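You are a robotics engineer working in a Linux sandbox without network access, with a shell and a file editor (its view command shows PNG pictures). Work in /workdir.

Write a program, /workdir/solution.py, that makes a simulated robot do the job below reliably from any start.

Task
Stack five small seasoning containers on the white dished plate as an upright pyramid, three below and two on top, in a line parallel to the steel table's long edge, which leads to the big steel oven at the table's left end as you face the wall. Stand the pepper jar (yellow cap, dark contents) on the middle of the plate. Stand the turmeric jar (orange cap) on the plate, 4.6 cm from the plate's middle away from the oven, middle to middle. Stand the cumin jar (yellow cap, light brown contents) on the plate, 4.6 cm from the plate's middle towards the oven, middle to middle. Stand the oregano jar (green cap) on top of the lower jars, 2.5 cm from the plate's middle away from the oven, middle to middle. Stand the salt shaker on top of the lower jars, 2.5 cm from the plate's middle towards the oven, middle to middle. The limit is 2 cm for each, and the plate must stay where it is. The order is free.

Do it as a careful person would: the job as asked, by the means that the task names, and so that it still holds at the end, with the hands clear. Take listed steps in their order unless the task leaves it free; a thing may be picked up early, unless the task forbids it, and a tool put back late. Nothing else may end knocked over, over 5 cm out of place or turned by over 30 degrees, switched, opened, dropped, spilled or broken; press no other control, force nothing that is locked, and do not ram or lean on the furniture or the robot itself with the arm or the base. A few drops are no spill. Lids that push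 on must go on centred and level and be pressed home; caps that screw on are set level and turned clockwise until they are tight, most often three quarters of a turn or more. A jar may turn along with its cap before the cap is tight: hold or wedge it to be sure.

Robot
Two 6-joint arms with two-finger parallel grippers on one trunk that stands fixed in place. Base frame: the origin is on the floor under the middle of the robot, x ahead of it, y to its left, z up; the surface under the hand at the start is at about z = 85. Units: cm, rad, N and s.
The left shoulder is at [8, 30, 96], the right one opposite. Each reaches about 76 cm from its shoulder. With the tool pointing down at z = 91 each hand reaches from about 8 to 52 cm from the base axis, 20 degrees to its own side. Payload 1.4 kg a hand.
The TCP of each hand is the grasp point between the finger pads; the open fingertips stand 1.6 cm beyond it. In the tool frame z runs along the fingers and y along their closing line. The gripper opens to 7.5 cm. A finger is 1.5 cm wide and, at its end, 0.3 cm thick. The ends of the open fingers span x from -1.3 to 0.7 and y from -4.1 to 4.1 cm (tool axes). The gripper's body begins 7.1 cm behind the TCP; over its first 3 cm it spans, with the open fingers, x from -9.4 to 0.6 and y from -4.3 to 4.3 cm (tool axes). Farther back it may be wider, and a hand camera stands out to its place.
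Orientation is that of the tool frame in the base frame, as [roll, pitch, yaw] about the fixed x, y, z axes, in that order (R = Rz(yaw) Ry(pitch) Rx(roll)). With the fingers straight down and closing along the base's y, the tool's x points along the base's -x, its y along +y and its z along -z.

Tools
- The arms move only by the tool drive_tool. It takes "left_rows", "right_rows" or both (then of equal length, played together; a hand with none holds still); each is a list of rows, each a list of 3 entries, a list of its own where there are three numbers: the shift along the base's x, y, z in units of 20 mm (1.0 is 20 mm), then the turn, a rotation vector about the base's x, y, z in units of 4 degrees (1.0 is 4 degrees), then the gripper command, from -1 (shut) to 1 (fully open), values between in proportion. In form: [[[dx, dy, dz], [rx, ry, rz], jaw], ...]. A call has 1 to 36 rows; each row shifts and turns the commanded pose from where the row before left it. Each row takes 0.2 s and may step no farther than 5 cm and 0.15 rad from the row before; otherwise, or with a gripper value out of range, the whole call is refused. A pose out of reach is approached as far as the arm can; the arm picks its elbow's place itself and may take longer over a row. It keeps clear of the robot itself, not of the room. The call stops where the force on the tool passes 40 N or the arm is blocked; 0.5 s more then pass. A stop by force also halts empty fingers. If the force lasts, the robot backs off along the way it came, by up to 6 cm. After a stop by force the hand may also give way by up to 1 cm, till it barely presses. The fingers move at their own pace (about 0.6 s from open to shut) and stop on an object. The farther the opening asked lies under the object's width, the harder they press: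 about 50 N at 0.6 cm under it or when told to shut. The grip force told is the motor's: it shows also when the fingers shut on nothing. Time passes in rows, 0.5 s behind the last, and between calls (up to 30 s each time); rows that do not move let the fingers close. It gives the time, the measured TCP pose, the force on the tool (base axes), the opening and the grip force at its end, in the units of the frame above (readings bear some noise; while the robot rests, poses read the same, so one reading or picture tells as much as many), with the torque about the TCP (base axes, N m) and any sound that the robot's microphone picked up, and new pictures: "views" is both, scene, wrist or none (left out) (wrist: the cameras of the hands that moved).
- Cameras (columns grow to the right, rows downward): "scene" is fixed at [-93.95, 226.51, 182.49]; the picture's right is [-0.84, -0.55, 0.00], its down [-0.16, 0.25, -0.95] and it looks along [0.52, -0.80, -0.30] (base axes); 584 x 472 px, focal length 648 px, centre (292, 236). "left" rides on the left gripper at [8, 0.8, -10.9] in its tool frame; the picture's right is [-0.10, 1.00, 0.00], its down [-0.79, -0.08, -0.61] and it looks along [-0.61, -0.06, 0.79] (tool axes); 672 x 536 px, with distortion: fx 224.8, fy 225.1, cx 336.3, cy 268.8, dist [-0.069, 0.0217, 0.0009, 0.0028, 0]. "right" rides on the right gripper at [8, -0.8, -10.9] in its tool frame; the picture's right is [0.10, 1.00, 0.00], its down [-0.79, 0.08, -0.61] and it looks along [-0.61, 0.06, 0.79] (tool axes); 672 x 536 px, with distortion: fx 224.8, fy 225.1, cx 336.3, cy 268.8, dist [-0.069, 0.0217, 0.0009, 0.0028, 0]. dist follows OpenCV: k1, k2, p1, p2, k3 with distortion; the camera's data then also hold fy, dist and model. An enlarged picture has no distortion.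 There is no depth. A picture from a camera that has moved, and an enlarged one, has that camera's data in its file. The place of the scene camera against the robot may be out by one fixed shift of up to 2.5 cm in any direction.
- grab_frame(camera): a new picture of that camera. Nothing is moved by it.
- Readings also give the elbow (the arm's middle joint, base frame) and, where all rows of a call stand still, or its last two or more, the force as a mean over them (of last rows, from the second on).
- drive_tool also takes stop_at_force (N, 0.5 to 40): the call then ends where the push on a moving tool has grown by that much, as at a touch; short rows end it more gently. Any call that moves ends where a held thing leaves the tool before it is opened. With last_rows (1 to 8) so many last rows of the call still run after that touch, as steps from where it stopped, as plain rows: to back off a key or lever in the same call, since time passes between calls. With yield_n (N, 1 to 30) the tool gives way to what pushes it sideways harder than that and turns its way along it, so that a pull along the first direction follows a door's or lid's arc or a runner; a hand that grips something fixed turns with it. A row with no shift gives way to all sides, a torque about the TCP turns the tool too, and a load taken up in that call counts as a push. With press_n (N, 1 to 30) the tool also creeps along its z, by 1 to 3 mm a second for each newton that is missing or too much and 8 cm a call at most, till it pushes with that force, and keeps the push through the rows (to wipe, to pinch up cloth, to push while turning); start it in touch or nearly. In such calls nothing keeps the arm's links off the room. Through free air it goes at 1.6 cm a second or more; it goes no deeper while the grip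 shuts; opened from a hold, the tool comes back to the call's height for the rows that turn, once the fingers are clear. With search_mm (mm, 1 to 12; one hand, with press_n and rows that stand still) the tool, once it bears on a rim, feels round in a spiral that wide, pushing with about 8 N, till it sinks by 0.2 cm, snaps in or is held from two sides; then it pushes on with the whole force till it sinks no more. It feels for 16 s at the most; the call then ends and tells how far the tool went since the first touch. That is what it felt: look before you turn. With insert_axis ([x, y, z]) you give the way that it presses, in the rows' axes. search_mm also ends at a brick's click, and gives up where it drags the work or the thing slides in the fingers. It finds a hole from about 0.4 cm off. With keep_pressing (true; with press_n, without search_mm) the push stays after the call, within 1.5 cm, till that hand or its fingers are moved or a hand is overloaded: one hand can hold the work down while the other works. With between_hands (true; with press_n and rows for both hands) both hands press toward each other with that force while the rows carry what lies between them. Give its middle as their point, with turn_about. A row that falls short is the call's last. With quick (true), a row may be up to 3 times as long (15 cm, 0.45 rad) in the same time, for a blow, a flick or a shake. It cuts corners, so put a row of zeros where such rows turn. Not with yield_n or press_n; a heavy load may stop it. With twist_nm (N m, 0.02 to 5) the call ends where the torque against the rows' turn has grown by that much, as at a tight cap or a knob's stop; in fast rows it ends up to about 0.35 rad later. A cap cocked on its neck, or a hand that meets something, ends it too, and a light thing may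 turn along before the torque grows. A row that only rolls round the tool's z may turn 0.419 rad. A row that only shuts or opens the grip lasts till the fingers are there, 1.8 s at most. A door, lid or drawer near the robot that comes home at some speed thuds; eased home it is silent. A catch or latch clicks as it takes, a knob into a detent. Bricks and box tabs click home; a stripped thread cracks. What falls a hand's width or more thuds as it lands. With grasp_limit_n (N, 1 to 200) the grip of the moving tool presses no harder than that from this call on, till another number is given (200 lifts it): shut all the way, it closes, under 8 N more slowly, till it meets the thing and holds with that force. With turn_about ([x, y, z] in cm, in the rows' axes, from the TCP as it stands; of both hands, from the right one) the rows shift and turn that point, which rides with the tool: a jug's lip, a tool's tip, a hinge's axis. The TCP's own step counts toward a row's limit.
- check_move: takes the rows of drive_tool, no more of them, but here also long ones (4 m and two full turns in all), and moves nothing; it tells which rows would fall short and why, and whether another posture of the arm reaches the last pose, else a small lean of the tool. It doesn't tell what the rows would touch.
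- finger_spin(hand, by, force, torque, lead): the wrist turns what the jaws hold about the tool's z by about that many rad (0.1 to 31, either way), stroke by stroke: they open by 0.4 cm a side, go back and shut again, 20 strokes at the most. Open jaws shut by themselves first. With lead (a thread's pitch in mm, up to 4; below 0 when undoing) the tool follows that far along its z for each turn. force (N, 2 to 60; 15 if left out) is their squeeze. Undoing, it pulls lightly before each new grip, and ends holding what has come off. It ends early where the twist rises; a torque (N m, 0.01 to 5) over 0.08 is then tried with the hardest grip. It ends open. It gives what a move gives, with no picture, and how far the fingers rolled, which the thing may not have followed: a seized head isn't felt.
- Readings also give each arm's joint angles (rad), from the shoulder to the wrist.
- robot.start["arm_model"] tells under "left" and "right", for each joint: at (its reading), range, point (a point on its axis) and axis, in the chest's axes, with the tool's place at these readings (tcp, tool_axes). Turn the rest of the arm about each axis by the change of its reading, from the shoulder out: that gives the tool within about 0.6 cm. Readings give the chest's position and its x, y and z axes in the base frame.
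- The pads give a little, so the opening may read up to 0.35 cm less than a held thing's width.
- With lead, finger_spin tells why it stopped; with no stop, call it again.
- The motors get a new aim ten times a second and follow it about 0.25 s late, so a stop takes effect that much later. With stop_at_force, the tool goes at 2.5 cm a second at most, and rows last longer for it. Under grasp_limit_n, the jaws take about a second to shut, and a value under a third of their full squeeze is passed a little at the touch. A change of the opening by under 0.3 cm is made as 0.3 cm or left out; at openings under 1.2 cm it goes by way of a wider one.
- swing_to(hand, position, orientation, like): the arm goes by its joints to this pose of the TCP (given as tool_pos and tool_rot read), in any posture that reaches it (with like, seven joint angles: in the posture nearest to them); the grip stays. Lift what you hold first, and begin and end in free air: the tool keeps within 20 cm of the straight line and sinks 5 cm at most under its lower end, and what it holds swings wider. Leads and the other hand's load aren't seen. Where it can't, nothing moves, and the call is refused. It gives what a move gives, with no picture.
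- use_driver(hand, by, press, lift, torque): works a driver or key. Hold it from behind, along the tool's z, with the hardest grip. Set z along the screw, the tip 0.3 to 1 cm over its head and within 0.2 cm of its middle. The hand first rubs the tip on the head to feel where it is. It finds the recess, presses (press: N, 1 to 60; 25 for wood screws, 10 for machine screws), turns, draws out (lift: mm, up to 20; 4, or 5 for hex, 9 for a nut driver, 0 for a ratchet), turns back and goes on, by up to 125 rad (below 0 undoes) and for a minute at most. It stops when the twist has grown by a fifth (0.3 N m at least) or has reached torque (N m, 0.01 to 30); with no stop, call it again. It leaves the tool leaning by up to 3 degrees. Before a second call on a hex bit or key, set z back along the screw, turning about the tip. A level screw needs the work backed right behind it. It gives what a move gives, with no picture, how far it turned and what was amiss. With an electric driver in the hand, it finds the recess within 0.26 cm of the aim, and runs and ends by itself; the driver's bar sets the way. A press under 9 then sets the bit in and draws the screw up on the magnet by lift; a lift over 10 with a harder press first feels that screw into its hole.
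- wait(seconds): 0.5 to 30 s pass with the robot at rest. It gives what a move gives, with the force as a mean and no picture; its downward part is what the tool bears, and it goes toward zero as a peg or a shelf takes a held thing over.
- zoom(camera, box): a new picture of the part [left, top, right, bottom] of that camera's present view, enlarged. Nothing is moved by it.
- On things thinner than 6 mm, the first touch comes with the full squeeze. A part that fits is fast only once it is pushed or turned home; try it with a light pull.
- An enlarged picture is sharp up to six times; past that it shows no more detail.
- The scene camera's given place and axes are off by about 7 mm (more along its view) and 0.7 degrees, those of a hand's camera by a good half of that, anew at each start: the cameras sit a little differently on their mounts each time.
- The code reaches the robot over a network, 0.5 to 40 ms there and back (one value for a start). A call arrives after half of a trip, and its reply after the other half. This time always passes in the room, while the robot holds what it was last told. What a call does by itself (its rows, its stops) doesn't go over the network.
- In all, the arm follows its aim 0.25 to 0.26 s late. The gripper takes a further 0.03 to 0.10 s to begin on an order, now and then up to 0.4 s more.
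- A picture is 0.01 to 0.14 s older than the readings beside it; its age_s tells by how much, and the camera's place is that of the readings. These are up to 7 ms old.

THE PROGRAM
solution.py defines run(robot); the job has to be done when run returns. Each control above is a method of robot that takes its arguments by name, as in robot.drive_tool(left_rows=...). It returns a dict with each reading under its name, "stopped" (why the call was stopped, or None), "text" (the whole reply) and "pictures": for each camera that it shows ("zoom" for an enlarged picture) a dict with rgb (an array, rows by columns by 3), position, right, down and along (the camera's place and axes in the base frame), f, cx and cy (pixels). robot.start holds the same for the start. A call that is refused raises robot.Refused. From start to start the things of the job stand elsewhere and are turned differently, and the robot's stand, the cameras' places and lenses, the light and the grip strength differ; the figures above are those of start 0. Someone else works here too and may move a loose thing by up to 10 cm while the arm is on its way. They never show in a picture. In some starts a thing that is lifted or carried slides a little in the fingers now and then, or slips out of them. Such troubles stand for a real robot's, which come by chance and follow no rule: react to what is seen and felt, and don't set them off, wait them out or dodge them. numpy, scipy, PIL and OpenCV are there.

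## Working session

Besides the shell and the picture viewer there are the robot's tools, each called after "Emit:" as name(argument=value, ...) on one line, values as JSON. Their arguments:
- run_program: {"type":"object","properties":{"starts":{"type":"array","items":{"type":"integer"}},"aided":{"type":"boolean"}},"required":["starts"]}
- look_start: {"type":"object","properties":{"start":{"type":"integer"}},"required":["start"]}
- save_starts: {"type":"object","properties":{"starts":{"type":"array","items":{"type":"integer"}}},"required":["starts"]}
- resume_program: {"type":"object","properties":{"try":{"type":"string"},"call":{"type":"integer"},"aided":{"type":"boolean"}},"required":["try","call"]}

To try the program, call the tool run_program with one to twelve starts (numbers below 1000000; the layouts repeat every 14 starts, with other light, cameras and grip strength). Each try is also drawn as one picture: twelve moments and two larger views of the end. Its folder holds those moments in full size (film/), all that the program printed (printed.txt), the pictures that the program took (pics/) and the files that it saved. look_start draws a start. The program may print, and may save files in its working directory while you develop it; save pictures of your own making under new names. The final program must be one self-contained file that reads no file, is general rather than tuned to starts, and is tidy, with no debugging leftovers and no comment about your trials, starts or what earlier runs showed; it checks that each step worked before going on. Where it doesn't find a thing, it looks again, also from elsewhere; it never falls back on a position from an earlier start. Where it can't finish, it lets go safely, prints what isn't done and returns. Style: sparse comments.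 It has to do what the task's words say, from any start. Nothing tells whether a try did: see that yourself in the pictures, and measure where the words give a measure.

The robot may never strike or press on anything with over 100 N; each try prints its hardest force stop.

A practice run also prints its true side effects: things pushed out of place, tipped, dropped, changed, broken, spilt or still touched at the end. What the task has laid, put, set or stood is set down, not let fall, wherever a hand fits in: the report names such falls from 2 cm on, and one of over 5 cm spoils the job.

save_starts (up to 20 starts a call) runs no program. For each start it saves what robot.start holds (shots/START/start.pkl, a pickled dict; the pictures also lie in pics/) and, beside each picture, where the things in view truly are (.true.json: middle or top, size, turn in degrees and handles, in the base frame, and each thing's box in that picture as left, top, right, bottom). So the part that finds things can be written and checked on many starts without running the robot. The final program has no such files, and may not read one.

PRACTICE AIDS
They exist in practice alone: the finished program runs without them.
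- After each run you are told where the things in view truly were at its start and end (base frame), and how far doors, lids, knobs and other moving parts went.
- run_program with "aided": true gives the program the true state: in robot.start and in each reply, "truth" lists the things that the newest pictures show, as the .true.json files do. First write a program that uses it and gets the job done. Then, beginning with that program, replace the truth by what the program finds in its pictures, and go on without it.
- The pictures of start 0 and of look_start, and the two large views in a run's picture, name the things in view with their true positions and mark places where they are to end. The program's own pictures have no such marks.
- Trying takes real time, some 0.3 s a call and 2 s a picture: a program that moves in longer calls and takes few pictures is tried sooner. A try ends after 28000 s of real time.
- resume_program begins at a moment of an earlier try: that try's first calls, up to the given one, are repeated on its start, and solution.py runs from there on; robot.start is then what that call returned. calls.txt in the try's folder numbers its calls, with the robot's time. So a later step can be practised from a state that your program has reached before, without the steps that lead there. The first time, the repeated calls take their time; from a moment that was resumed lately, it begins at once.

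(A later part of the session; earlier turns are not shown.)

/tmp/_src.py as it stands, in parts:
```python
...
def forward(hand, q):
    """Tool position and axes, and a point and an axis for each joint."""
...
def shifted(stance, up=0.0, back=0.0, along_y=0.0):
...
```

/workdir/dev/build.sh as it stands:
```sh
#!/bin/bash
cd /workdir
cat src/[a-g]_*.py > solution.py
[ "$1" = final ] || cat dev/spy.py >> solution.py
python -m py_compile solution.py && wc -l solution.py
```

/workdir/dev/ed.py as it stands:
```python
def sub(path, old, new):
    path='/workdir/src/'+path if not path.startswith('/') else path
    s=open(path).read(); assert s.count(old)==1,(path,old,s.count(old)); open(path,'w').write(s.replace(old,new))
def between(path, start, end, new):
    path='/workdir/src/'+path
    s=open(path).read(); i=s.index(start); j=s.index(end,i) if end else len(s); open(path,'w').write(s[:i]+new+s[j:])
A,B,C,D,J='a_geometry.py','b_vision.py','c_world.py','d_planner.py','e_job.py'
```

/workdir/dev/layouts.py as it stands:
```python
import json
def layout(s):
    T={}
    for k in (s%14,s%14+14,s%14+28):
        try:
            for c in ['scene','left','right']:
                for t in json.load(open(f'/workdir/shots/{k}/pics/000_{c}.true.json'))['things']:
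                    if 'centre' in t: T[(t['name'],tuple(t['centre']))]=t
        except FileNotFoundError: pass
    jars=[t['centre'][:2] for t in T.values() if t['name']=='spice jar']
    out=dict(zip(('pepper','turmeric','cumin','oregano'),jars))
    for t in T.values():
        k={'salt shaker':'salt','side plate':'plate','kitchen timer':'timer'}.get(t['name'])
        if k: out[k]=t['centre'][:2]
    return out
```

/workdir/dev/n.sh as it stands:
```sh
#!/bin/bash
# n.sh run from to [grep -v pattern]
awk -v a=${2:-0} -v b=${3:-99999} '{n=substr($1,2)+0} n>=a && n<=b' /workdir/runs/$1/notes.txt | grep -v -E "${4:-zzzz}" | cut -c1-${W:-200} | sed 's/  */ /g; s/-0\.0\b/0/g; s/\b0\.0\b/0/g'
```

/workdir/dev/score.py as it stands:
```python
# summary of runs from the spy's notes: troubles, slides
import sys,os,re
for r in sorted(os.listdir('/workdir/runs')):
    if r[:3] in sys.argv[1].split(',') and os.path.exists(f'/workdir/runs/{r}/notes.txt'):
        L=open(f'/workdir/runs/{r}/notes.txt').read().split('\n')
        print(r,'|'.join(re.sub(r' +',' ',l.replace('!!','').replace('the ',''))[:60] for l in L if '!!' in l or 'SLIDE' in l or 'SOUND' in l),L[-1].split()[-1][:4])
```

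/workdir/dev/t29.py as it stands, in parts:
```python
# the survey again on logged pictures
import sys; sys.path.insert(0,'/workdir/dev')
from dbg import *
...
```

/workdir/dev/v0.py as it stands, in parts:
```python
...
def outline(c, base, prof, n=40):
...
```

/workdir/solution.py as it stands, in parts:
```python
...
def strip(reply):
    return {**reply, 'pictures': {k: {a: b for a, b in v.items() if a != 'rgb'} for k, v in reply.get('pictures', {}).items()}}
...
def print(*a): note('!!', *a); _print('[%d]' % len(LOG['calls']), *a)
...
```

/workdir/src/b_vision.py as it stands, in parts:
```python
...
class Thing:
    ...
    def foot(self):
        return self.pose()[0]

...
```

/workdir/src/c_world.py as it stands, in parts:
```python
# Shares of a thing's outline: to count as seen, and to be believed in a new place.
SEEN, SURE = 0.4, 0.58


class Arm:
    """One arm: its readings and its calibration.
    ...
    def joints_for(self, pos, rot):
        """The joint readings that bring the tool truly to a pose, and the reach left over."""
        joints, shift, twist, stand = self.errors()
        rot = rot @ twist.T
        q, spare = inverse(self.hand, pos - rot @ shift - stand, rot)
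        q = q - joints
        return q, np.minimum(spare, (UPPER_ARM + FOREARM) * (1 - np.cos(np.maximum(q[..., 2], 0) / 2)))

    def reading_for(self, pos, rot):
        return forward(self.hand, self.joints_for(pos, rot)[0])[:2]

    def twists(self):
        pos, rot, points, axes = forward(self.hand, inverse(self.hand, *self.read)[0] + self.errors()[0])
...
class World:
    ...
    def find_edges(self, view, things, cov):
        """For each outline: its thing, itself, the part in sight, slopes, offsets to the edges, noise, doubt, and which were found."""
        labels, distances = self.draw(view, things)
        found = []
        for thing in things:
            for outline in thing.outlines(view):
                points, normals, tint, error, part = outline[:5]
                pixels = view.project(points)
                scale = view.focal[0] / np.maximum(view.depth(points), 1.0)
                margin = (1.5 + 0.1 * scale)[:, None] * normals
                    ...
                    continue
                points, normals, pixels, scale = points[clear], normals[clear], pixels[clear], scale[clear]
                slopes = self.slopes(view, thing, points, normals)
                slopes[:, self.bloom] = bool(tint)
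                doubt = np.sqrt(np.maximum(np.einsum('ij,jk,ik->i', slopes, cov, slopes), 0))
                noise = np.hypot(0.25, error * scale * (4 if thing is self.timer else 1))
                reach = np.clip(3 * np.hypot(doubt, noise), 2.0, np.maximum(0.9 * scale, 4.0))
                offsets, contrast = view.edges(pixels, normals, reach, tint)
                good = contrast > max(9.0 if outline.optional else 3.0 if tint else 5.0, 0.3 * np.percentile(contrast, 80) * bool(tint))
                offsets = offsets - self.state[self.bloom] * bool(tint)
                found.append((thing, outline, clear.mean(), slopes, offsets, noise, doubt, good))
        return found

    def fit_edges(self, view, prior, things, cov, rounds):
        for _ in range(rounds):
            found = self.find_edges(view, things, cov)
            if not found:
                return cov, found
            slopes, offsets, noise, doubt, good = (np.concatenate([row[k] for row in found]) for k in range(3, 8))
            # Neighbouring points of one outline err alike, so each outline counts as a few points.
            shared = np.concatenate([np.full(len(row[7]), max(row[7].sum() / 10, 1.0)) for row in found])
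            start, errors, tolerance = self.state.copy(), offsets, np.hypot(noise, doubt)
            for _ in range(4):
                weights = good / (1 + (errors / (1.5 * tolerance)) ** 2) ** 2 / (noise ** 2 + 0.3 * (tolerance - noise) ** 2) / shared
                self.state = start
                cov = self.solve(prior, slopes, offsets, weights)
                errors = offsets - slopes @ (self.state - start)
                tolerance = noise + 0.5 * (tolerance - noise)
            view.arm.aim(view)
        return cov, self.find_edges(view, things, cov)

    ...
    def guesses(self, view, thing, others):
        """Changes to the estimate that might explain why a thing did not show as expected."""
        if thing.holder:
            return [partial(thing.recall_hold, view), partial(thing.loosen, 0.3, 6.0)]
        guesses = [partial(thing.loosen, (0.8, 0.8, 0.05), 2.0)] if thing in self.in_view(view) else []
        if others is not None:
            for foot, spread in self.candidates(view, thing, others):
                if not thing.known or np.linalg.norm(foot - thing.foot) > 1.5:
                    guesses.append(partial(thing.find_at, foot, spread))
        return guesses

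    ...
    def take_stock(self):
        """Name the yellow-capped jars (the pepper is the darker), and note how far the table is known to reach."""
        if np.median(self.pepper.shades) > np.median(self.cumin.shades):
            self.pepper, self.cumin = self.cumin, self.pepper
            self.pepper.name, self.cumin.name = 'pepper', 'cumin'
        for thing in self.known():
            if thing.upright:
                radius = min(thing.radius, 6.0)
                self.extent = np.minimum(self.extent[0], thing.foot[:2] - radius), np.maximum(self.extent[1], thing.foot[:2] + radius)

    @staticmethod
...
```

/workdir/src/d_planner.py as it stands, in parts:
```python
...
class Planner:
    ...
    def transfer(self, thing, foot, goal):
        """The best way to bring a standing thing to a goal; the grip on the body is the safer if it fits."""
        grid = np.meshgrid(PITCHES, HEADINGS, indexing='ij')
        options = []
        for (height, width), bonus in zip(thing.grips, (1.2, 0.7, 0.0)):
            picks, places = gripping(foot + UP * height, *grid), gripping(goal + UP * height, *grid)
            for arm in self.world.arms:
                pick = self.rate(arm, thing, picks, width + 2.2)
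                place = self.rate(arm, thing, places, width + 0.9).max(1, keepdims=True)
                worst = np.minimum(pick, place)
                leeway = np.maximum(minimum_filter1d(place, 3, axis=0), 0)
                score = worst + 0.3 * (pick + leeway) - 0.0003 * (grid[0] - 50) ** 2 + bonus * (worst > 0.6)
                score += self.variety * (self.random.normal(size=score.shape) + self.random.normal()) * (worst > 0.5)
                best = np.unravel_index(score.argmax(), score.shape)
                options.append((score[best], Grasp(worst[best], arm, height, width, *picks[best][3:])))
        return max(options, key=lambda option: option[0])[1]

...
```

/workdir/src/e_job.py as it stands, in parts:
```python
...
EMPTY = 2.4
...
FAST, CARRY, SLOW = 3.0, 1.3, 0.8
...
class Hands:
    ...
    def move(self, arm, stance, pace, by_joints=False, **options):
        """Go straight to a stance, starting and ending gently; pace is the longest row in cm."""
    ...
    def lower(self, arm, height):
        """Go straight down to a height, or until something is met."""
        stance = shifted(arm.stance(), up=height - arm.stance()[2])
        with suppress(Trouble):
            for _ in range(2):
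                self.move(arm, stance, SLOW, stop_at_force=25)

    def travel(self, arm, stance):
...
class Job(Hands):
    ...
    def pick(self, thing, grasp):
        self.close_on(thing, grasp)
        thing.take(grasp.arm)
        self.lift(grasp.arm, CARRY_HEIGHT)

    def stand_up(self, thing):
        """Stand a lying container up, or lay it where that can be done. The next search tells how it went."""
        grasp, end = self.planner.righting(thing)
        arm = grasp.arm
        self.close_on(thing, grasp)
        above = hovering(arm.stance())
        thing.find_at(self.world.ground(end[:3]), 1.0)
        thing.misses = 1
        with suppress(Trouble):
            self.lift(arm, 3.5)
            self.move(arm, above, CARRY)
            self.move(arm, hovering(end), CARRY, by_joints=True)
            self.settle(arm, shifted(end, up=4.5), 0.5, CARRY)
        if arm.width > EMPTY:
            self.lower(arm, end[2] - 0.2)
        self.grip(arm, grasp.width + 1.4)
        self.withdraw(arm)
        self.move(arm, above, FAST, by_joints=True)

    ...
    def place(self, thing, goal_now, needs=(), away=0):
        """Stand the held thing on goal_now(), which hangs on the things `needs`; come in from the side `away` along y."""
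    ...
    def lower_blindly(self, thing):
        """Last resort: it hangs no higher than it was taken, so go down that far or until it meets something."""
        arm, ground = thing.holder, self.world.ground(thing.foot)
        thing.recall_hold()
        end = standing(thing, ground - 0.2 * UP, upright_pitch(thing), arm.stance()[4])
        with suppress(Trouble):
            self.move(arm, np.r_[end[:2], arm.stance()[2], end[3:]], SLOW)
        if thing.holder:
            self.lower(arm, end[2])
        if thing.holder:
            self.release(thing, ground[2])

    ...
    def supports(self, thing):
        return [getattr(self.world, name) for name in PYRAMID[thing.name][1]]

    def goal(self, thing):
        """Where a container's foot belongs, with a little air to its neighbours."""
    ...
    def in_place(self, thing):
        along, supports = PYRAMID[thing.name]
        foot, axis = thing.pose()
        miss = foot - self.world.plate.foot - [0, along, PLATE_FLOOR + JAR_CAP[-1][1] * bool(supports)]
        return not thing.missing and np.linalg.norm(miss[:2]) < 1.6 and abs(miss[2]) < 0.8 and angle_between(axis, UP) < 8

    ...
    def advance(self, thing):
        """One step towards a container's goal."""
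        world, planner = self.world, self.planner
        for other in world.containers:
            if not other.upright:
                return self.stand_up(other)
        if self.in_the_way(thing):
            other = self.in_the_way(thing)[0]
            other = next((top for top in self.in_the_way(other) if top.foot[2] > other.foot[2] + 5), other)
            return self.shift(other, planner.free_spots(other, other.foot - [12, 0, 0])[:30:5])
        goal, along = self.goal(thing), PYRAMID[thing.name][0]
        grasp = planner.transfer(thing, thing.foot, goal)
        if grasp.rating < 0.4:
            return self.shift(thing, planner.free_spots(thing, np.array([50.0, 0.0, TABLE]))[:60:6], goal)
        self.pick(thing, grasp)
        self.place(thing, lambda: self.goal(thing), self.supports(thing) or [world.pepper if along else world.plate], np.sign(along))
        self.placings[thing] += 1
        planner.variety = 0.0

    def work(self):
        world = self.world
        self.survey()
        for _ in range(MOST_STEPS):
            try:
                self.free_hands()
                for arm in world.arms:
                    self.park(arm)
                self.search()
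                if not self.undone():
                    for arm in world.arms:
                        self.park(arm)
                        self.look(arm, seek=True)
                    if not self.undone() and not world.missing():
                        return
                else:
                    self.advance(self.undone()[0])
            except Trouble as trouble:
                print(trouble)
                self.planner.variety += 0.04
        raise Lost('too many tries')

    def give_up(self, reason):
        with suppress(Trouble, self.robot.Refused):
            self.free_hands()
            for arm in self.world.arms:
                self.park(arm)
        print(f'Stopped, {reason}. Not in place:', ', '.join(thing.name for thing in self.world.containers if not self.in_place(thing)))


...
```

```bash
cd /workdir; python dev/score.py 023; grep -hE "MOVED|!!|SLIDE|set_aside|lower_blindly|>> shift|find_lying" runs/023_start14[45]/notes.txt | cut -c1-150; dev/n.sh 023_start144 104 135 "zzz" | cut -c1-200 | grep -vE "obs" | head -50
```

```text
023_start140 [20 34s] pepper is not where it was|[61 92s] turmeric is not where it was|[104 161s] timer is not where it was|[145 222s] oregano is not where it was|[225 330s] The pyramid stands. 34.2
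023_start144 [20 32s] pepper is not where it was|[65 96s] turmeric is not where it was|[106 159s] cumin is not where it was|[120 182s] cumin has to be taken anew|[177 254s] oregano is not where it was|[255 356s] The pyramid stands. 32.7
023_start145 [20 34s] pepper is not where it was|[62 97s] oregano is not where it was|[107 163s] cumin is not where it was|[125 192s] SLIDE cumin [0.6 0.1 0. ]|[128 202s] SLIDE cumin [-0.4 0.4 -0.1]|[190 281s] salt is not where it was|[204 304s] SLIDE salt [-0.6 0.1 -1.7]|[206 306s] salt has to be taken anew|[265 377s] The pyramid stands. 32.1
023_start147 [20 34s] turmeric is not where it was|[58 93s] turmeric is not where it was|[97 153s] cumin is not where it was|[140 218s] oregano is not where it was|[180 273s] salt is not where it was|[222 334s] The pyramid stands. 29.7
023_start150 [20 34s] pepper is not where it was|[58 89s] turmeric is not where it was|[131 202s] oregano is not where it was|[177 266s] salt is not where it was|[219 324s] The pyramid stands. 28.5
023_start152 [20 34s] pepper is not where it was|[58 91s] turmeric is not where it was|[99 157s] cumin is not where it was|[142 222s] oregano is not where it was|[185 280s] salt is not where it was|[225 337s] The pyramid stands. 31.0
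[18 29s] MOVED pepper [ 0.03  4.52 -0.  ] target pepper
[20 32s] !! the pepper is not where it was
[62 93s] MOVED turmeric [ 2.45  1.18 -0.  ] target turmeric
[65 96s] !! the turmeric is not where it was
[104 155s] MOVED cumin [ 1.89 -3.29 -0.  ] target cumin
[106 159s] !! the cumin is not where it was
[120 182s] !! the cumin has to be taken anew
[121 183s] >> set_aside (cumin)
[175 250s] MOVED oregano [ 3.85  1.32 -0.  ] target oregano
[177 254s] !! the oregano is not where it was
[255 356s] !! The pyramid stands.
[18 29s] MOVED pepper [ 0.18 -2.58 -0.  ] target pepper
[20 34s] !! the pepper is not where it was
[60 93s] MOVED oregano [ 8.1   3.24 -0.  ] target turmeric
[62 97s] !! the oregano is not where it was
[105 160s] MOVED cumin [ 2.23 -8.59 -0.  ] target cumin
[107 163s] !! the cumin is not where it was
[125 192s] SLIDE cumin [0.6 0.1 0. ]
[128 202s] SLIDE cumin [-0.4  0.4 -0.1]
[188 277s] MOVED salt [-1.59 -2.37 -0.  ] target salt
[190 281s] !! the salt is not where it was
[204 304s] SLIDE salt [-0.6  0.1 -1.7]
[206 306s] !! the salt has to be taken anew
[207 307s] >> set_aside (salt)
[265 377s] !! The pyramid stands.
[104 155s] drive r 24 [ 36. -38.27 112.04 56.36 30.02] w 7.49 0 F [-0.6, 3.4, -2.6] 
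[104 155s] MOVED cumin [ 1.89 -3.29 -0. ] target cumin
[104 155s] transfer (cumin,[62.74 25.84 84.99],[66.64 9.71 85.62]) -> (0.66,left,5.2,4.25,63.,-6.)
[104 155s] >> pick (cumin,(0.66,left,5.2,4.25,63.,-6.))
[104 155s] route (left,[ 55.99 26.57 102.5 63. -6. ]) -> [[ 55.99 26.57 102.5 63. -6. ]]
[105 159s] drive l 14 [ 55.91 26.63 102.83 63.42 -6.04] w 7.49 0.1 F [-4.0, 1.1, -1.0] 
[106 159s] !! the cumin is not where it was
[106 159s] >> withdraw (left)
[107 161s] drive l 2 [ 55.83 26.79 102.91 63.52 -5.94] w 7.49 0 F [-4.5, 1.6, -1.3] 
[107 161s] >> withdraw (right)
[108 162s] drive r 2 [ 36.03 -38.27 112.19 56.66 29.95] w 7.49 0.1 F [-0.6, 3.1, -2.8] 
[108 162s] route (left,[ 36. 38. 111. 56. -30.]) -> [[ 36. 38. 111. 56. -30.]]
[109 165s] drive l 14 [ 35.98 37.72 110.81 56.11 -29.68] w 7.49 0 F [-1.5, -5.3, -6.0] 
[109 165s] transfer (cumin,[64.63 22.52 85. ],[66.66 9.69 85.62]) -> (0.64,left,5.2,4.25,63.,-24.)
[109 165s] >> pick (cumin,(0.64,left,5.2,4.25,63.,-24.))
[109 165s] route (left,[ 58.42 25.29 102.5 63. -24. ]) -> [[ 58.42 25.29 102.5 63. -24. ]]
[110 169s] drive l 15 [ 58.38 25.41 102.81 63.83 -24.13] w 7.49 0.1 F [-4.8, 0.2, -0.6] 
[111 169s] widest (left,[ 64.42 22.65 90.2 63. -24. ],cumin,4.25,(1.6,2.2,3.2)) -> 5.85
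[112 170s] drive l 2 [ 58.65 25.39 102.94 63.78 -23.81] w 5.84 0.1 F [-2.0, 0.7, 0] 
[113 173s] drive l 13 [ 60.81 24.23 93.43 63.28 -24.07] w 5.84 0 F [-1.1, 1.0, 1.4] 
[115 176s] drive l 12 [ 64.93 22.27 90.35 62.63 -23.95] w 5.84 0 F [-4.3, 1.9, 1.3] 
[117 179s] drive l 2 [ 65.11 22.23 90.18 62.91 -23.91] w 4.16 28.8 F [-4.5, 0.4, 1.1] 
[118 180s] drive l 6 [ 64.32 22.31 90.46 59.99 -23.71] w 4.16 28.8 F [-0.7, -0.1, -3.5] 
[119 182s] drive l 6 [ 65.27 22.27 92.39 62.86 -23.83] w 4.16 29.0 F [-1.5, -0.3, -3.2] 
[119 182s] >> place (cumin,,(pepper),1.)
[120 182s] delivery (cumin,[66.73 9.63 85.62]) -> (0.05,3.,-66.)
[120 182s] !! the cumin has to be taken anew
[121 183s] drive l 2 [ 65.23 22.26 92.3 62.71 -23.85] w 4.16 28.8 F [0.6, 0.4, -3.5] 
[121 183s] >> set_aside (cumin)
[121 183s] delivery (cumin,[64.78 22.49 85. ]) -> (0.97,-1.5,-6.)
[121 183s] >> place (cumin,)
[122 183s] delivery (cumin,[64.78 22.49 85. ]) -> (0.98,-1.5,-6.)
[122 183s] route (left,[65.37 22.41 92.5 61.84 -6. ],cumin) -> [[65.37 22.41 92.5 61.84 -6. ]]
[123 187s] drive l 15 [65.3 22.51 92.59 61.31 -6.29] w 4.16 28.8 F [-1.2, 0.5, -3.4] 
[126 189s] drive l 4 [65.32 22.43 91.96 62.26 -5.98] w 4.16 28.9 F [0.2, 0, 0.7] 
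[127 190s] drive l 3 [65.21 22.37 91.03 61.18 -5.85] w 4.16 29.0 F [-8.6, 0.8, -0.8] 
[130 192s] drive l 6 [65.42 22.41 90.29 61.19 -5.67] w 4.16 28.7 F [-4.0, 0.7, 0.7] 
[132 192s] >> release (cumin,85.)
[132 192s] widest (left,[65.37 22.39 90.3 61.28 -5.79],cumin,4.16,(0.9,1.4,2.,2.8)) -> 6.96
[133 194s] drive l 2 [65.6 22.36 90.55 62.02 -5.69] w 6.96 0.1 F [-3.9, 0.5, -0.4] 
[133 194s] >> withdraw (left)
[134 197s] drive l 11 [62.39 22.64 94.24 63.42 -5.8 ] w 6.96 0 F [5.3, -1.0, 0] 
[135 198s] drive l 6 [ 59.18 23.02 102.6 61.96 -5.55] w 6.96 0.2 F [-1.8, 1.1, -3.4] 
```

```bash
cd /workdir; dev/build.sh final; python - <<'EOF'
import ast,re,collections
s=open('solution.py').read(); t=ast.parse(s)
words=collections.Counter(re.findall(r'[A-Za-z_]\w*',s))
names=set()
for n in ast.walk(t):
    if isinstance(n,(ast.FunctionDef,ast.ClassDef)): names.add(n.name)
    if isinstance(n,ast.Name) and isinstance(n.ctx,ast.Store): names.add(n.id)
    if isinstance(n,ast.Attribute) and isinstance(n.ctx,ast.Store): names.add(n.attr)
    if isinstance(n,ast.alias): names.add(n.asname or n.name)
    if isinstance(n,ast.arg): names.add(n.arg)
print('once:',[n for n in names if words[n]<2])
top={n.name for n in t.body if isinstance(n,(ast.FunctionDef,ast.ClassDef))}
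for f in ast.walk(t):
    if isinstance(f,ast.FunctionDef):
        st={n.id for n in ast.walk(f) if isinstance(n,ast.Name) and isinstance(n.ctx,ast.Store)}|{a.arg for a in f.args.args}
        ld={n.id for n in ast.walk(f) if isinstance(n,ast.Name) and isinstance(n.ctx,ast.Load)}
        if st-ld-{'_','self'}: print('unused',f.name,st-ld-{'_','self'})
        if st&top: print('shadow',f.name,st&top)
for i,l in enumerate(s.split('\n'),1):
    if len(l)>130: print(i,len(l),l.strip()[:70])
print([l.strip() for l in s.split('\n') if '#' in l])
EOF
```

```text
1767 solution.py
once: ['reading_for', 'run']
unused approach {'lean', 'heading'}
761 135 """For each outline: its thing, itself, the part in sight, slopes, off
789 136 good = contrast > max(9.0 if outline.optional else 3.0 if tint else 5.
804 134 weights = good / (1 + (errors / (1.5 * tolerance)) ** 2) ** 2 / (noise
947 134 self.extent = np.minimum(self.extent[0], thing.foot[:2] - radius), np.
1727 133 self.place(thing, lambda: self.goal(thing), self.supports(thing) or [w
1758 136 print(f'Stopped, {reason}. Not in place:', ', '.join(thing.name for th
["# One finger's outline as the hand camera sees it: tool x, distance from the pad, tool z.", '# Profiles are (radius, height above the foot).', "# An edge to look for. error is the model's in cm, part is 0 for the body and 1 for the cap, worth its weight as evidence.", '# Pairs of points just inside and outside something white, and the side that each pair is on.', '# Between the fingers a cap is in the shade.', "# Shares of a thing's outline: to count as seen, and to be believed in a new place.", '# Neighbouring points of one outline err alike, so each outline counts as a few points.', '# The closing fingers turn it into line with them, if it is not too far out.', '# Close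 to the ends, no more is asked for than they have themselves.', "# For each container: its place along y from the plate's middle, and what it stands on.", '# Friction holds each joint back, so its aim leads the way it is going.']
```

```bash
cd /workdir; cat > /tmp/e1.py <<'EOF'
import sys; sys.path.insert(0,'/workdir/dev')
from ed import *
sub(C,"""    def reading_for(self, pos, rot):
        return forward(self.hand, self.joints_for(pos, rot)[0])[:2]

""","")
sub(C,"""SEEN, SURE = 0.4, 0.58
""","""SEEN, SURE = 0.4, 0.58
# An outline in a picture: the share of it in sight, then one entry per point, in pixels.
Match = namedtuple('Match', 'thing outline in_sight slopes offsets noise doubt good')
""")
sub(C,'''"""For each outline: its thing, itself, the part in sight, slopes, offsets to the edges, noise, doubt, and which were found."""''','''"""Match each outline that is not hidden with the edges near it."""''')
sub(C,"""                good = contrast > max(9.0 if outline.optional else 3.0 if tint else 5.0, 0.3 * np.percentile(contrast, 80) * bool(tint))
                offsets = offsets - self.state[self.bloom] * bool(tint)
                found.append((thing, outline, clear.mean(), slopes, offsets, noise, doubt, good))
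""","""                least = 9.0 if outline.optional else 3.0 if tint else 5.0
                if tint:
                    least = max(least, 0.3 * np.percentile(contrast, 80))
                    offsets = offsets - self.state[self.bloom]
                found.append(Match(thing, outline, clear.mean(), slopes, offsets, noise, doubt, contrast > least))
""")
sub(C,"""            slopes, offsets, noise, doubt, good = (np.concatenate([row[k] for row in found]) for k in range(3, 8))
""","""            slopes, offsets, noise, doubt, good = map(np.concatenate, zip(*(match[3:] for match in found)))
""")
sub(C,"np.full(len(row[7]), max(row[7].sum() / 10, 1.0)) for row in found","np.full(len(match.good), max(match.good.sum() / 10, 1.0)) for match in found")
sub(C,"""                weights = good / (1 + (errors / (1.5 * tolerance)) ** 2) ** 2 / (noise ** 2 + 0.3 * (tolerance - noise) ** 2) / shared
""","""                trust = good / (1 + (errors / (1.5 * tolerance)) ** 2) ** 2
                weights = trust / (noise ** 2 + 0.3 * (tolerance - noise) ** 2) / shared
""")
sub(C,"""                radius = min(thing.radius, 6.0)
                self.extent = np.minimum(self.extent[0], thing.foot[:2] - radius), np.maximum(self.extent[1], thing.foot[:2] + radius)
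""","""                (low, high), radius = self.extent, min(thing.radius, 6.0)
                self.extent = np.minimum(low, thing.foot[:2] - radius), np.maximum(high, thing.foot[:2] + radius)
""")
sub(J,"""        self.pick(thing, grasp)
        self.place(thing, lambda: self.goal(thing), self.supports(thing) or [world.pepper if along else world.plate], np.sign(along))
""","""        needs = self.supports(thing) or [world.pepper if along else world.plate]
        self.pick(thing, grasp)
        self.place(thing, lambda: self.goal(thing), needs, np.sign(along))
""")
sub(J,"""        print(f'Stopped, {reason}. Not in place:', ', '.join(thing.name for thing in self.world.containers if not self.in_place(thing)))
""","""        names = [thing.name for thing in self.world.containers if not self.in_place(thing)]
        print(f"Stopped, {reason}. Not in place: {', '.join(names) or 'none'}.")
""")
sub(J,"            except Trouble as trouble:","            except (Trouble, self.robot.Refused) as trouble:")
sub(J,"""        if thing.holder:
            self.lower(arm, end[2])
        if thing.holder:
""","""        self.lower(arm, end[2])
        if thing.holder:
""")
sub(J,'''"""Go straight down to a height, or until something is met."""
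        stance = shifted(arm.stance(), up=height - arm.stance()[2])
        with suppress(Trouble):
            for _ in range(2):
                self.move(arm, stance, SLOW, stop_at_force=25)
''','''"""Bring what the hand holds straight down to a height, or until it meets something."""
        stance = shifted(arm.stance(), up=height - arm.stance()[2])
        with suppress(Trouble):
            for _ in range(2):
                if arm.width > EMPTY:
                    self.move(arm, stance, SLOW, stop_at_force=25)
''')
sub(J,"""        if arm.width > EMPTY:
            self.lower(arm, end[2] - 0.2)
""","""        self.lower(arm, end[2] - 0.2)
""")
sub(D,'''"""The best way to bring a standing thing to a goal; the grip on the body is the safer if it fits."""''','''"""The best way to bring a standing thing to a goal; a lower grip leaves more room for a slide."""''')
EOF
python /tmp/e1.py; dev/build.sh final; sed -n 1,12p dev/t29.py; cat dev/score.py
```

```text
1770 solution.py
# the survey again on logged pictures
import sys; sys.path.insert(0,'/workdir/dev')
from dbg import *
from multiprocessing import Pool
from layouts import layout
def job(run):
    R=Run(run); O=R.log['obs'][:6]; W=World(R.start); arms={a.hand:a for a in W.arms}; views=[]
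    for a,(p,c) in zip(W.arms,O[0]['arms']): a.camera_shift=c
    for o in O:
        v=arms[o['hand']].view_of(R.picture(o['number'])); v.readings=o['readings']; views.append(v)
    W.align(views)
    for v in views: W.observe(v)
# summary of runs from the spy's notes: troubles, slides
import sys,os,re
for r in sorted(os.listdir('/workdir/runs')):
    if r[:3] in sys.argv[1].split(',') and os.path.exists(f'/workdir/runs/{r}/notes.txt'):
        L=open(f'/workdir/runs/{r}/notes.txt').read().split('\n')
        print(r,'|'.join(re.sub(r' +',' ',l.replace('!!','').replace('the ',''))[:60] for l in L if '!!' in l or 'SLIDE' in l or 'SOUND' in l),L[-1].split()[-1][:4])
```

Emit:
run_program(starts=[200,201,202,203,204,205,206,207,208,209,210,211])

```text
start 200: the program ran to its end; ended at 321 s after 246 calls; force stops 0; side effects: none; picture: runs/024_start200/film.png
truly, at the start (base frame, cm): spice jar middle [50.1, -23.4, 90.0], turned -7.0 degrees; side plate middle [66.5, 3.7, 86.0], turned -90.0 degrees; spice jar middle [61.0, -23.0, 90.0], turned -90.0 degrees; spice jar middle [65.0, 21.5, 90.0], turned -91.0 degrees; spice jar middle [70.1, -18.1, 90.0], turned -180.0 degrees; steel table top top [51.6, 45.0, 85.0], turned -90.0 degrees; salt shaker middle [67.7, 30.3, 89.4], turned 15.0 degrees; lid middle [50.1, -23.4, 94.4], turned -7.0 degrees; lid middle [65.0, 21.5, 94.4], turned -91.0 degrees; lid middle [61.0, -23.0, 94.4], turned -90.0 degrees; lid middle [70.1, -18.1, 94.4], turned -180.0 degrees
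truly, at the end (base frame, cm): spice jar middle [66.4, 3.8, 90.6], turned 18.0 degrees; side plate middle [66.5, 3.7, 86.0], turned -90.0 degrees; spice jar middle [66.4, -1.1, 90.6], turned -37.0 degrees; spice jar middle [66.6, 8.5, 90.6], turned 180.0 degrees; spice jar middle [66.6, 1.0, 101.0], turned -168.0 degrees; steel table top top [51.6, 45.0, 85.0], turned -90.0 degrees; salt shaker middle [66.4, 6.3, 100.4], turned -3.0 degrees
truly, parts that move: dial turns from 0 (shut) to 355 (open) degrees: 0 at the start, 0 to 0 on the way, 0 at the end
the cumin has to be taken anew
The pyramid stands.

start 201: the program ran to its end; ended at 290 s after 211 calls; force stops 0; side effects: none; picture: runs/024_start201/film.png
truly, at the start (base frame, cm): spice jar middle [56.1, -17.0, 90.0], turned -97.0 degrees; side plate middle [57.5, 3.0, 86.0], turned -90.0 degrees; spice jar middle [57.5, -23.0, 90.0], turned -90.0 degrees; spice jar middle [65.3, 28.3, 90.0], turned -179.0 degrees; spice jar middle [74.9, -11.1, 90.0], turned -163.0 degrees; steel table top top [71.6, 45.0, 85.0], turned -90.0 degrees; salt shaker middle [59.3, 26.9, 89.4], turned 178.0 degrees; lid middle [57.5, -23.0, 94.4], turned -90.0 degrees; lid middle [56.1, -17.0, 94.4], turned -97.0 degrees; lid middle [65.3, 28.3, 94.4], turned -179.0 degrees; lid middle [74.9, -11.1, 94.4], turned -163.0 degrees
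truly, at the end (base frame, cm): spice jar middle [57.4, 3.1, 90.6], turned -31.0 degrees; side plate middle [57.5, 3.0, 86.0], turned -90.0 degrees; spice jar middle [57.2, -1.7, 90.6], turned -31.0 degrees; spice jar middle [57.4, 7.8, 90.6], turned 115.0 degrees; spice jar middle [57.6, 0.3, 101.0], turned -151.0 degrees; steel table top top [71.6, 45.0, 85.0], turned -90.0 degrees; salt shaker middle [57.5, 5.4, 100.4], turned 130.0 degrees; lid middle [57.4, 7.8, 95.1], turned 115.0 degrees; lid middle [57.6, 0.3, 105.4], turned -151.0 degrees; lid middle [57.4, 3.1, 95.1], turned -31.0 degrees
truly, parts that move: dial turns from 0 (shut) to 355 (open) degrees: 0 at the start, 0 to 0 on the way, 0 at the end
The pyramid stands.

start 202: the program ran to its end; ended at 273 s after 199 calls; force stops 0; side effects: none; picture: runs/024_start202/film.png
truly, at the start (base frame, cm): spice jar middle [51.4, -22.4, 90.0], turned -90.0 degrees; side plate middle [56.6, 1.5, 86.0], turned -90.0 degrees; spice jar middle [64.0, -38.2, 90.0], turned 94.0 degrees; spice jar middle [49.9, 17.5, 90.0], turned -88.0 degrees; spice jar middle [67.3, -26.9, 90.0], turned -79.0 degrees; salt shaker middle [57.2, 26.5, 89.4], turned -19.0 degrees; lid middle [51.4, -22.4, 94.4], turned -90.0 degrees; lid middle [49.9, 17.5, 94.4], turned -88.0 degrees; lid middle [64.0, -38.2, 94.4], turned 94.0 degrees; lid middle [67.3, -26.9, 94.4], turned -79.0 degrees
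truly, at the end (base frame, cm): spice jar middle [56.6, 1.6, 90.6], turned -72.0 degrees; side plate middle [56.6, 1.5, 86.0], turned -90.0 degrees; spice jar middle [56.9, -3.0, 90.6], turned 172.0 degrees; spice jar middle [56.7, 6.3, 90.6], turned -143.0 degrees; spice jar middle [57.0, -0.6, 101.0], turned -49.0 degrees; steel table top top [61.6, 40.0, 85.0], turned -90.0 degrees; salt shaker middle [56.5, 4.2, 100.4], turned -66.0 degrees; lid middle [56.7, 6.3, 95.1], turned -143.0 degrees; lid middle [57.0, -0.6, 105.4], turned -49.0 degrees; lid middle [56.9, -3.0, 95.1], turned 172.0 degrees
truly, parts that move: dial turns from 0 (shut) to 355 (open) degrees: 0 at the start, 0 to 0 on the way, 0 at the end
The pyramid stands.

start 203: the program ran to its end; ended at 269 s after 193 calls; force stops 0; side effects: none; picture: runs/024_start203/film.png
truly, at the start (base frame, cm): spice jar middle [41.6, -14.7, 90.0], turned -89.0 degrees; side plate middle [44.7, 13.6, 86.0], turned -90.0 degrees; spice jar middle [53.5, -9.0, 90.0], turned -3.0 degrees; spice jar middle [63.6, 29.4, 90.0], turned -91.0 degrees; spice jar middle [63.3, 6.9, 90.0], turned 5.0 degrees; steel table top top [56.6, 45.0, 85.0], turned -90.0 degrees; salt shaker middle [46.7, 38.6, 89.4], turned 22.0 degrees; lid middle [41.6, -14.7, 94.4], turned -89.0 degrees; lid middle [63.6, 29.4, 94.4], turned -91.0 degrees; lid middle [53.5, -9.0, 94.4], turned -3.0 degrees; dial middle [68.0, 16.2, 89.8], turned to 0.0 degrees (shut 0.0, open 355.0); kitchen timer middle [68.0, 16.2, 86.7], turned -90.0 degrees; box lid middle [67.6, 33.0, 72.0], turned -90.0 degrees; lid middle [63.3, 6.9, 94.4], turned 5.0 degrees; box lid middle [67.6, -11.0, 72.0], turned -90.0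 degrees
truly, at the end (base frame, cm): spice jar middle [44.7, 13.8, 90.6], turned -64.0 degrees; side plate middle [44.7, 13.6, 86.0], turned -90.0 degrees; spice jar middle [44.5, 9.3, 90.6], turned 51.0 degrees; spice jar middle [44.7, 18.5, 90.6], turned -163.0 degrees; spice jar middle [44.5, 11.4, 101.0], turned 21.0 degrees; steel table top top [56.6, 45.0, 85.0], turned -90.0 degrees; salt shaker middle [44.5, 16.1, 100.4], turned -61.0 degrees; lid middle [44.7, 18.5, 95.1], turned -163.0 degrees; lid middle [44.5, 11.4, 105.4], turned 21.0 degrees; lid middle [44.7, 13.8, 95.1], turned -64.0 degrees; lid middle [44.5, 9.3, 95.1], turned 51.0 degrees; dial middle [68.0, 16.2, 89.8], turned to 0.0 degrees (shut 0.0, open 355.0)
truly, parts that move: dial turns from 0 (shut) to 355 (open) degrees: 0 at the start, 0 to 0 on the way, 0 at the end
The pyramid stands.

start 204: the program ran to its end; ended at 266 s after 204 calls; force stops 0; side effects: none; picture: runs/024_start204/film.png
truly, at the start (base frame, cm): spice jar middle [43.6, -38.0, 90.0], turned 94.0 degrees; side plate middle [51.2, -17.3, 86.0], turned -90.0 degrees; spice jar middle [53.8, -42.3, 90.0], turned 93.0 degrees; spice jar middle [53.5, 8.2, 90.0], turned 92.0 degrees; spice jar middle [66.5, -31.4, 90.0], turned -144.0 degrees; salt shaker middle [47.8, 1.4, 89.4], turned -90.0 degrees; lid middle [53.5, 8.2, 94.4], turned 92.0 degrees; lid middle [43.6, -38.0, 94.4], turned 94.0 degrees; lid middle [53.8, -42.3, 94.4], turned 93.0 degrees
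truly, at the end (base frame, cm): spice jar middle [51.5, -17.3, 90.6], turned 118.0 degrees; side plate middle [51.2, -17.3, 86.0], turned -90.0 degrees; spice jar middle [51.6, -22.1, 90.6], turned 171.0 degrees; spice jar middle [51.6, -12.6, 90.6], turned 86.0 degrees; spice jar middle [51.6, -19.8, 101.0], turned -131.0 degrees; steel table top top [56.6, 40.0, 85.0], turned -90.0 degrees; salt shaker middle [51.5, -14.5, 100.4], turned -120.0 degrees; lid middle [51.6, -19.8, 105.4], turned -131.0 degrees; lid middle [51.6, -22.1, 95.1], turned 171.0 degrees; lid middle [51.5, -17.3, 95.1], turned 118.0 degrees; lid middle [51.6, -12.6, 95.1], turned 86.0 degrees; dial middle [68.0, -18.5, 89.8], turned to 0.0 degrees (shut 0.0, open 355.0); kitchen timer middle [68.0, -18.5, 86.7], turned -90.0 degrees
truly, parts that move: dial turns from 0 (shut) to 355 (open) degrees: 0 at the start, 0 to 0 on the way, 0 at the end
The pyramid stands.

start 205: the program ran to its end; ended at 297 s after 216 calls; force stops 0; side effects: none; picture: runs/024_start205/film.png
truly, at the start (base frame, cm): spice jar middle [54.0, -8.8, 90.0], turned -90.0 degrees; side plate middle [59.1, 7.8, 86.0], turned -90.0 degrees; spice jar middle [63.3, -29.7, 90.0], turned -90.0 degrees; spice jar middle [61.3, 30.2, 90.0], turned -96.0 degrees; spice jar middle [66.5, -16.7, 90.0], turned -16.0 degrees; steel table top top [66.6, 45.0, 85.0], turned -90.0 degrees; salt shaker middle [48.4, 35.4, 89.4], turned -82.0 degrees; lid middle [63.3, -29.7, 94.4], turned -90.0 degrees; lid middle [54.0, -8.8, 94.4], turned -90.0 degrees; lid middle [66.5, -16.7, 94.4], turned -16.0 degrees; lid middle [61.3, 30.2, 94.4], turned -96.0 degrees
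truly, at the end (base frame, cm): spice jar middle [59.2, 7.8, 90.6], turned -78.0 degrees; side plate middle [59.1, 7.8, 86.0], turned -90.0 degrees; spice jar middle [59.4, 2.9, 90.6], turned -18.0 degrees; spice jar middle [59.4, 12.5, 90.6], turned -174.0 degrees; spice jar middle [59.5, 5.4, 101.0], turned 2.0 degrees; steel table top top [66.6, 45.0, 85.0], turned -90.0 degrees; salt shaker middle [59.2, 10.4, 100.4], turned -155.0 degrees; lid middle [59.4, 12.5, 95.1], turned -174.0 degrees; lid middle [59.5, 5.4, 105.4], turned 2.0 degrees; lid middle [59.2, 7.8, 95.1], turned -78.0 degrees
truly, parts that move: dial turns from 0 (shut) to 355 (open) degrees: 0 at the start, 0 to 0 on the way, 0 at the end
The pyramid stands.

start 206: the program ran to its end; ended at 288 s after 215 calls; force stops 0; side effects: none; picture: runs/024_start206/film.png
truly, at the start (base frame, cm): spice jar middle [53.8, -34.6, 90.0], turned 179.0 degrees; side plate middle [59.7, -8.5, 86.0], turned -90.0 degrees; spice jar middle [66.5, -49.4, 90.0], turned 90.0 degrees; spice jar middle [69.3, 5.2, 90.0], turned 91.0 degrees; spice jar middle [76.9, -28.3, 90.0], turned 24.0 degrees; salt shaker middle [47.6, 10.0, 89.4], turned 97.0 degrees; lid middle [53.8, -34.6, 94.4], turned 179.0 degrees; lid middle [69.3, 5.2, 94.4], turned 91.0 degrees; lid middle [66.5, -49.4, 94.4], turned 90.0 degrees; box lid middle [77.6, 33.0, 72.0], turned -90.0 degrees
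truly, at the end (base frame, cm): spice jar middle [59.7, -8.1, 90.6], turned -157.0 degrees; side plate middle [59.7, -8.5, 86.0], turned -90.0 degrees; spice jar middle [59.8, -12.7, 90.6], turned 174.0 degrees; spice jar middle [59.5, -3.4, 90.6], turned 49.0 degrees; spice jar middle [59.8, -10.5, 101.0], turned 41.0 degrees; steel table top top [66.6, 45.0, 85.0], turned -90.0 degrees; salt shaker middle [59.5, -5.7, 100.4], turned 64.0 degrees; lid middle [59.8, -10.5, 105.4], turned 41.0 degrees; lid middle [59.8, -12.7, 95.1], turned 174.0 degrees; lid middle [59.7, -8.1, 95.1], turned -157.0 degrees; lid middle [59.5, -3.4, 95.1], turned 49.0 degrees
truly, parts that move: dial turns from 0 (shut) to 355 (open) degrees: 0 at the start, 0 to 0 on the way, 0 at the end
The pyramid stands.

start 207: the program ran to its end; ended at 258 s after 193 calls; force stops 0; side effects: none; picture: runs/024_start207/film.png
truly, at the start (base frame, cm): spice jar middle [57.7, -31.8, 90.0], turned 175.0 degrees; side plate middle [51.8, -15.6, 86.0], turned -90.0 degrees; spice jar middle [65.2, -38.5, 90.0], turned -93.0 degrees; spice jar middle [60.0, 3.1, 90.0], turned -90.0 degrees; spice jar middle [67.4, -28.6, 90.0], turned 27.0 degrees; steel table top top [61.6, 40.0, 85.0], turned -90.0 degrees; salt shaker middle [43.2, 9.2, 89.4], turned -180.0 degrees; lid middle [57.7, -31.8, 94.4], turned 175.0 degrees; lid middle [65.2, -38.5, 94.4], turned -93.0 degrees; lid middle [67.4, -28.6, 94.4], turned 27.0 degrees; lid middle [60.0, 3.1, 94.4], turned -90.0 degrees; dial middle [73.0, -17.7, 89.8], turned to 0.0 degrees (shut 0.0, open 355.0); kitchen timer middle [73.0, -17.7, 86.7], turned -90.0 degrees; box lid middle [72.6, 28.0, 72.0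], turned -90.0 degrees; box lid middle [72.6, -16.0, 72.0], turned -90.0 degrees
truly, at the end (base frame, cm): spice jar middle [51.9, -15.4, 90.6], turned -167.0 degrees; side plate middle [51.8, -15.6, 86.0], turned -90.0 degrees; spice jar middle [51.7, -19.9, 90.6], turned -15.0 degrees; spice jar middle [52.0, -10.6, 90.6], turned -131.0 degrees; spice jar middle [51.9, -17.8, 101.0], turned 33.0 degrees; steel table top top [61.6, 40.0, 85.0], turned -90.0 degrees; salt shaker middle [52.0, -12.6, 100.4], turned 163.0 degrees; lid middle [51.9, -17.8, 105.4], turned 33.0 degrees; lid middle [51.7, -19.9, 95.1], turned -15.0 degrees; lid middle [51.9, -15.4, 95.1], turned -167.0 degrees; lid middle [52.0, -10.6, 95.1], turned -131.0 degrees
truly, parts that move: dial turns from 0 (shut) to 355 (open) degrees: 0 at the start, 0 to 0 on the way, 0 at the end
The pyramid stands.

start 208: the program ran to its end; ended at 305 s after 223 calls; force stops 0; side effects: none; picture: runs/024_start208/film.png
truly, at the start (base frame, cm): spice jar middle [47.0, 2.5, 90.0], turned 171.0 degrees; side plate middle [56.0, 25.0, 86.0], turned -90.0 degrees; spice jar middle [53.0, 1.6, 90.0], turned -90.0 degrees; spice jar middle [61.0, 47.6, 90.0], turned -90.0 degrees; spice jar middle [70.0, 11.7, 90.0], turned 177.0 degrees; steel table top top [61.6, 50.0, 85.0], turned -90.0 degrees; salt shaker middle [46.1, 52.0, 89.4], turned 103.0 degrees; lid middle [61.0, 47.6, 94.4], turned -90.0 degrees; lid middle [47.0, 2.5, 94.4], turned 171.0 degrees; lid middle [53.0, 1.6, 94.4], turned -90.0 degrees; dial middle [73.0, 29.6, 89.8], turned to 0.0 degrees (shut 0.0, open 355.0); kitchen timer middle [73.0, 29.6, 86.7], turned -90.0 degrees; lid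 middle [70.0, 11.7, 94.4], turned 177.0 degrees; box lid middle [72.6, 38.0, 72.0], turned -90.0 degrees; box lid middle [72.6, -6.0, 72.0], turned -90.0 degrees
truly, at the end (base frame, cm): spice jar middle [56.1, 25.0, 90.6], turned -159.0 degrees; side plate middle [56.0, 25.0, 86.0], turned -90.0 degrees; spice jar middle [56.1, 20.3, 90.6], turned -67.0 degrees; spice jar middle [56.1, 29.8, 90.6], turned -162.0 degrees; spice jar middle [56.0, 22.6, 101.0], turned 171.0 degrees; steel table top top [61.6, 50.0, 85.0], turned -90.0 degrees; salt shaker middle [56.1, 27.8, 100.4], turned 37.0 degrees; lid middle [56.0, 22.6, 105.4], turned 171.0 degrees; lid middle [56.1, 29.8, 95.1], turned -162.0 degrees; lid middle [56.1, 25.0, 95.1], turned -159.0 degrees; lid middle [56.1, 20.3, 95.1], turned -67.0 degrees; dial middle [73.0, 29.6, 89.8], turned to 0.0 degrees (shut 0.0, open 355.0)
truly, parts that move: dial turns from 0 (shut) to 355 (open) degrees: 0 at the start, 0 to 0 on the way, 0 at the end
the salt has to be taken anew
The pyramid stands.

start 209: the program ran to its end; ended at 327 s after 244 calls; force stops 0; side effects: none; picture: runs/024_start209/film.png
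truly, at the start (base frame, cm): spice jar middle [55.4, -4.8, 90.0], turned -92.0 degrees; side plate middle [50.1, 13.5, 86.0], turned -90.0 degrees; spice jar middle [65.3, -15.5, 90.0], turned -6.0 degrees; spice jar middle [62.0, 35.9, 90.0], turned -86.0 degrees; spice jar middle [63.6, -22.3, 90.0], turned -91.0 degrees; steel table top top [61.6, 50.0, 85.0], turned -90.0 degrees; salt shaker middle [47.3, 31.9, 89.4], turned 24.0 degrees; lid middle [62.0, 35.9, 94.4], turned -86.0 degrees; lid middle [63.6, -22.3, 94.4], turned -91.0 degrees; lid middle [65.3, -15.5, 94.4], turned -6.0 degrees; lid middle [55.4, -4.8, 94.4], turned -92.0 degrees; dial middle [76.3, 10.0, 89.8], turned to 0.0 degrees (shut 0.0, open 355.0); kitchen timer middle [76.3, 10.0, 86.7], turned -90.0 degrees
truly, at the end (base frame, cm): spice jar middle [50.2, 13.6, 90.6], turned -92.0 degrees; side plate middle [50.1, 13.5, 86.0], turned -90.0 degrees; spice jar middle [50.1, 9.0, 90.6], turned 93.0 degrees; spice jar middle [50.3, 18.4, 90.6], turned -110.0 degrees; spice jar middle [50.3, 11.3, 101.0], turned -55.0 degrees; steel table top top [61.6, 50.0, 85.0], turned -90.0 degrees; salt shaker middle [50.2, 16.3, 100.4], turned -50.0 degrees; lid middle [50.3, 18.4, 95.1], turned -110.0 degrees; lid middle [50.3, 11.3, 105.4], turned -55.0 degrees; lid middle [50.2, 13.6, 95.1], turned -92.0 degrees; lid middle [50.1, 9.0, 95.1], turned 93.0 degrees
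truly, parts that move: dial turns from 0 (shut) to 355 (open) degrees: 0 at the start, 0 to 0 on the way, 0 at the end
the cumin has to be taken anew
The pyramid stands.

start 210: the program ran to its end; ended at 301 s after 220 calls; force stops 0; side effects: none; picture: runs/024_start210/film.png
truly, at the start (base frame, cm): spice jar middle [44.0, 4.5, 90.0], turned -90.0 degrees; side plate middle [53.3, 25.6, 86.0], turned -90.0 degrees; spice jar middle [59.0, -4.0, 90.0], turned 7.0 degrees; spice jar middle [62.8, 40.6, 90.0], turned -97.0 degrees; spice jar middle [51.2, 8.2, 90.0], turned -87.0 degrees; steel table top top [56.6, 45.0, 85.0], turned -90.0 degrees; salt shaker middle [42.5, 43.3, 89.4], turned 77.0 degrees; lid middle [51.2, 8.2, 94.4], turned -87.0 degrees; lid middle [62.8, 40.6, 94.4], turned -97.0 degrees; lid middle [44.0, 4.5, 94.4], turned -90.0 degrees; dial middle [68.0, 22.5, 89.8], turned to 0.0 degrees (shut 0.0, open 355.0); kitchen timer middle [68.0, 22.5, 86.7], turned -90.0 degrees; box lid middle [67.6, 33.0, 72.0], turned -90.0 degrees; lid middle [59.0, -4.0, 94.4], turned 7.0 degrees; box lid middle [67.6, -11.0, 72.0], turned -90.0 degrees
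truly, at the end (base frame, cm): spice jar middle [53.6, 25.7, 90.6], turned -72.0 degrees; side plate middle [53.3, 25.6, 86.0], turned -90.0 degrees; spice jar middle [53.4, 20.9, 90.6], turned 79.0 degrees; spice jar middle [53.6, 30.3, 90.6], turned -167.0 degrees; spice jar middle [53.5, 23.2, 101.0], turned -69.0 degrees; steel table top top [56.6, 45.0, 85.0], turned -90.0 degrees; salt shaker middle [53.5, 28.2, 100.4], turned 12.0 degrees; lid middle [53.5, 23.3, 105.4], turned -69.0 degrees; lid middle [53.6, 30.3, 95.1], turned -167.0 degrees; lid middle [53.6, 25.7, 95.1], turned -72.0 degrees; lid middle [53.4, 20.9, 95.1], turned 79.0 degrees; dial middle [68.0, 22.5, 89.8], turned to 0.0 degrees (shut 0.0, open 355.0); kitchen timer middle [68.0, 22.5, 86.7], turned -90.0 degrees
truly, parts that move: dial turns from 0 (shut) to 355 (open) degrees: 0 at the start, 0 to 0 on the way, 0 at the end
the salt has to be taken anew
The pyramid stands.

start 211: the program ran to its end; ended at 281 s after 203 calls; force stops 0; side effects: none; picture: runs/024_start211/film.png
truly, at the start (base frame, cm): spice jar middle [42.6, -8.6, 90.0], turned -92.0 degrees; side plate middle [58.7, 16.8, 86.0], turned -90.0 degrees; spice jar middle [48.5, -26.8, 90.0], turned 177.0 degrees; spice jar middle [70.3, 41.2, 90.0], turned -2.0 degrees; spice jar middle [50.4, -4.8, 90.0], turned -14.0 degrees; salt shaker middle [46.2, 30.7, 89.4], turned 96.0 degrees; lid middle [48.5, -26.8, 94.4], turned 177.0 degrees; lid middle [42.6, -8.6, 94.4], turned -92.0 degrees; lid middle [50.4, -4.8, 94.4], turned -14.0 degrees; lid middle [70.3, 41.2, 94.4], turned -2.0 degrees; box lid middle [72.6, 33.0, 72.0], turned -90.0 degrees; dial middle [73.0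, 13.1, 89.8], turned to 0.0 degrees (shut 0.0, open 355.0); kitchen timer middle [73.0, 13.1, 86.7], turned -90.0 degrees
truly, at the end (base frame, cm): spice jar middle [58.8, 16.9, 90.6], turned -67.0 degrees; side plate middle [58.7, 16.8, 86.0], turned -90.0 degrees; spice jar middle [58.6, 12.2, 90.6], turned -110.0 degrees; spice jar middle [58.9, 21.8, 90.6], turned -80.0 degrees; spice jar middle [58.9, 14.4, 101.0], turned 4.0 degrees; steel table top top [61.6, 45.0, 85.0], turned -90.0 degrees; salt shaker middle [58.9, 19.4, 100.4], turned 37.0 degrees; lid middle [58.9, 21.8, 95.1], turned -80.0 degrees; lid middle [58.9, 14.4, 105.4], turned 4.0 degrees; lid middle [58.8, 16.9, 95.1], turned -67.0 degrees; lid middle [58.6, 12.2, 95.1], turned -110.0 degrees
truly, parts that move: dial turns from 0 (shut) to 355 (open) degrees: 0 at the start, 0 to 0 on the way, 0 at the end
The pyramid stands.
```

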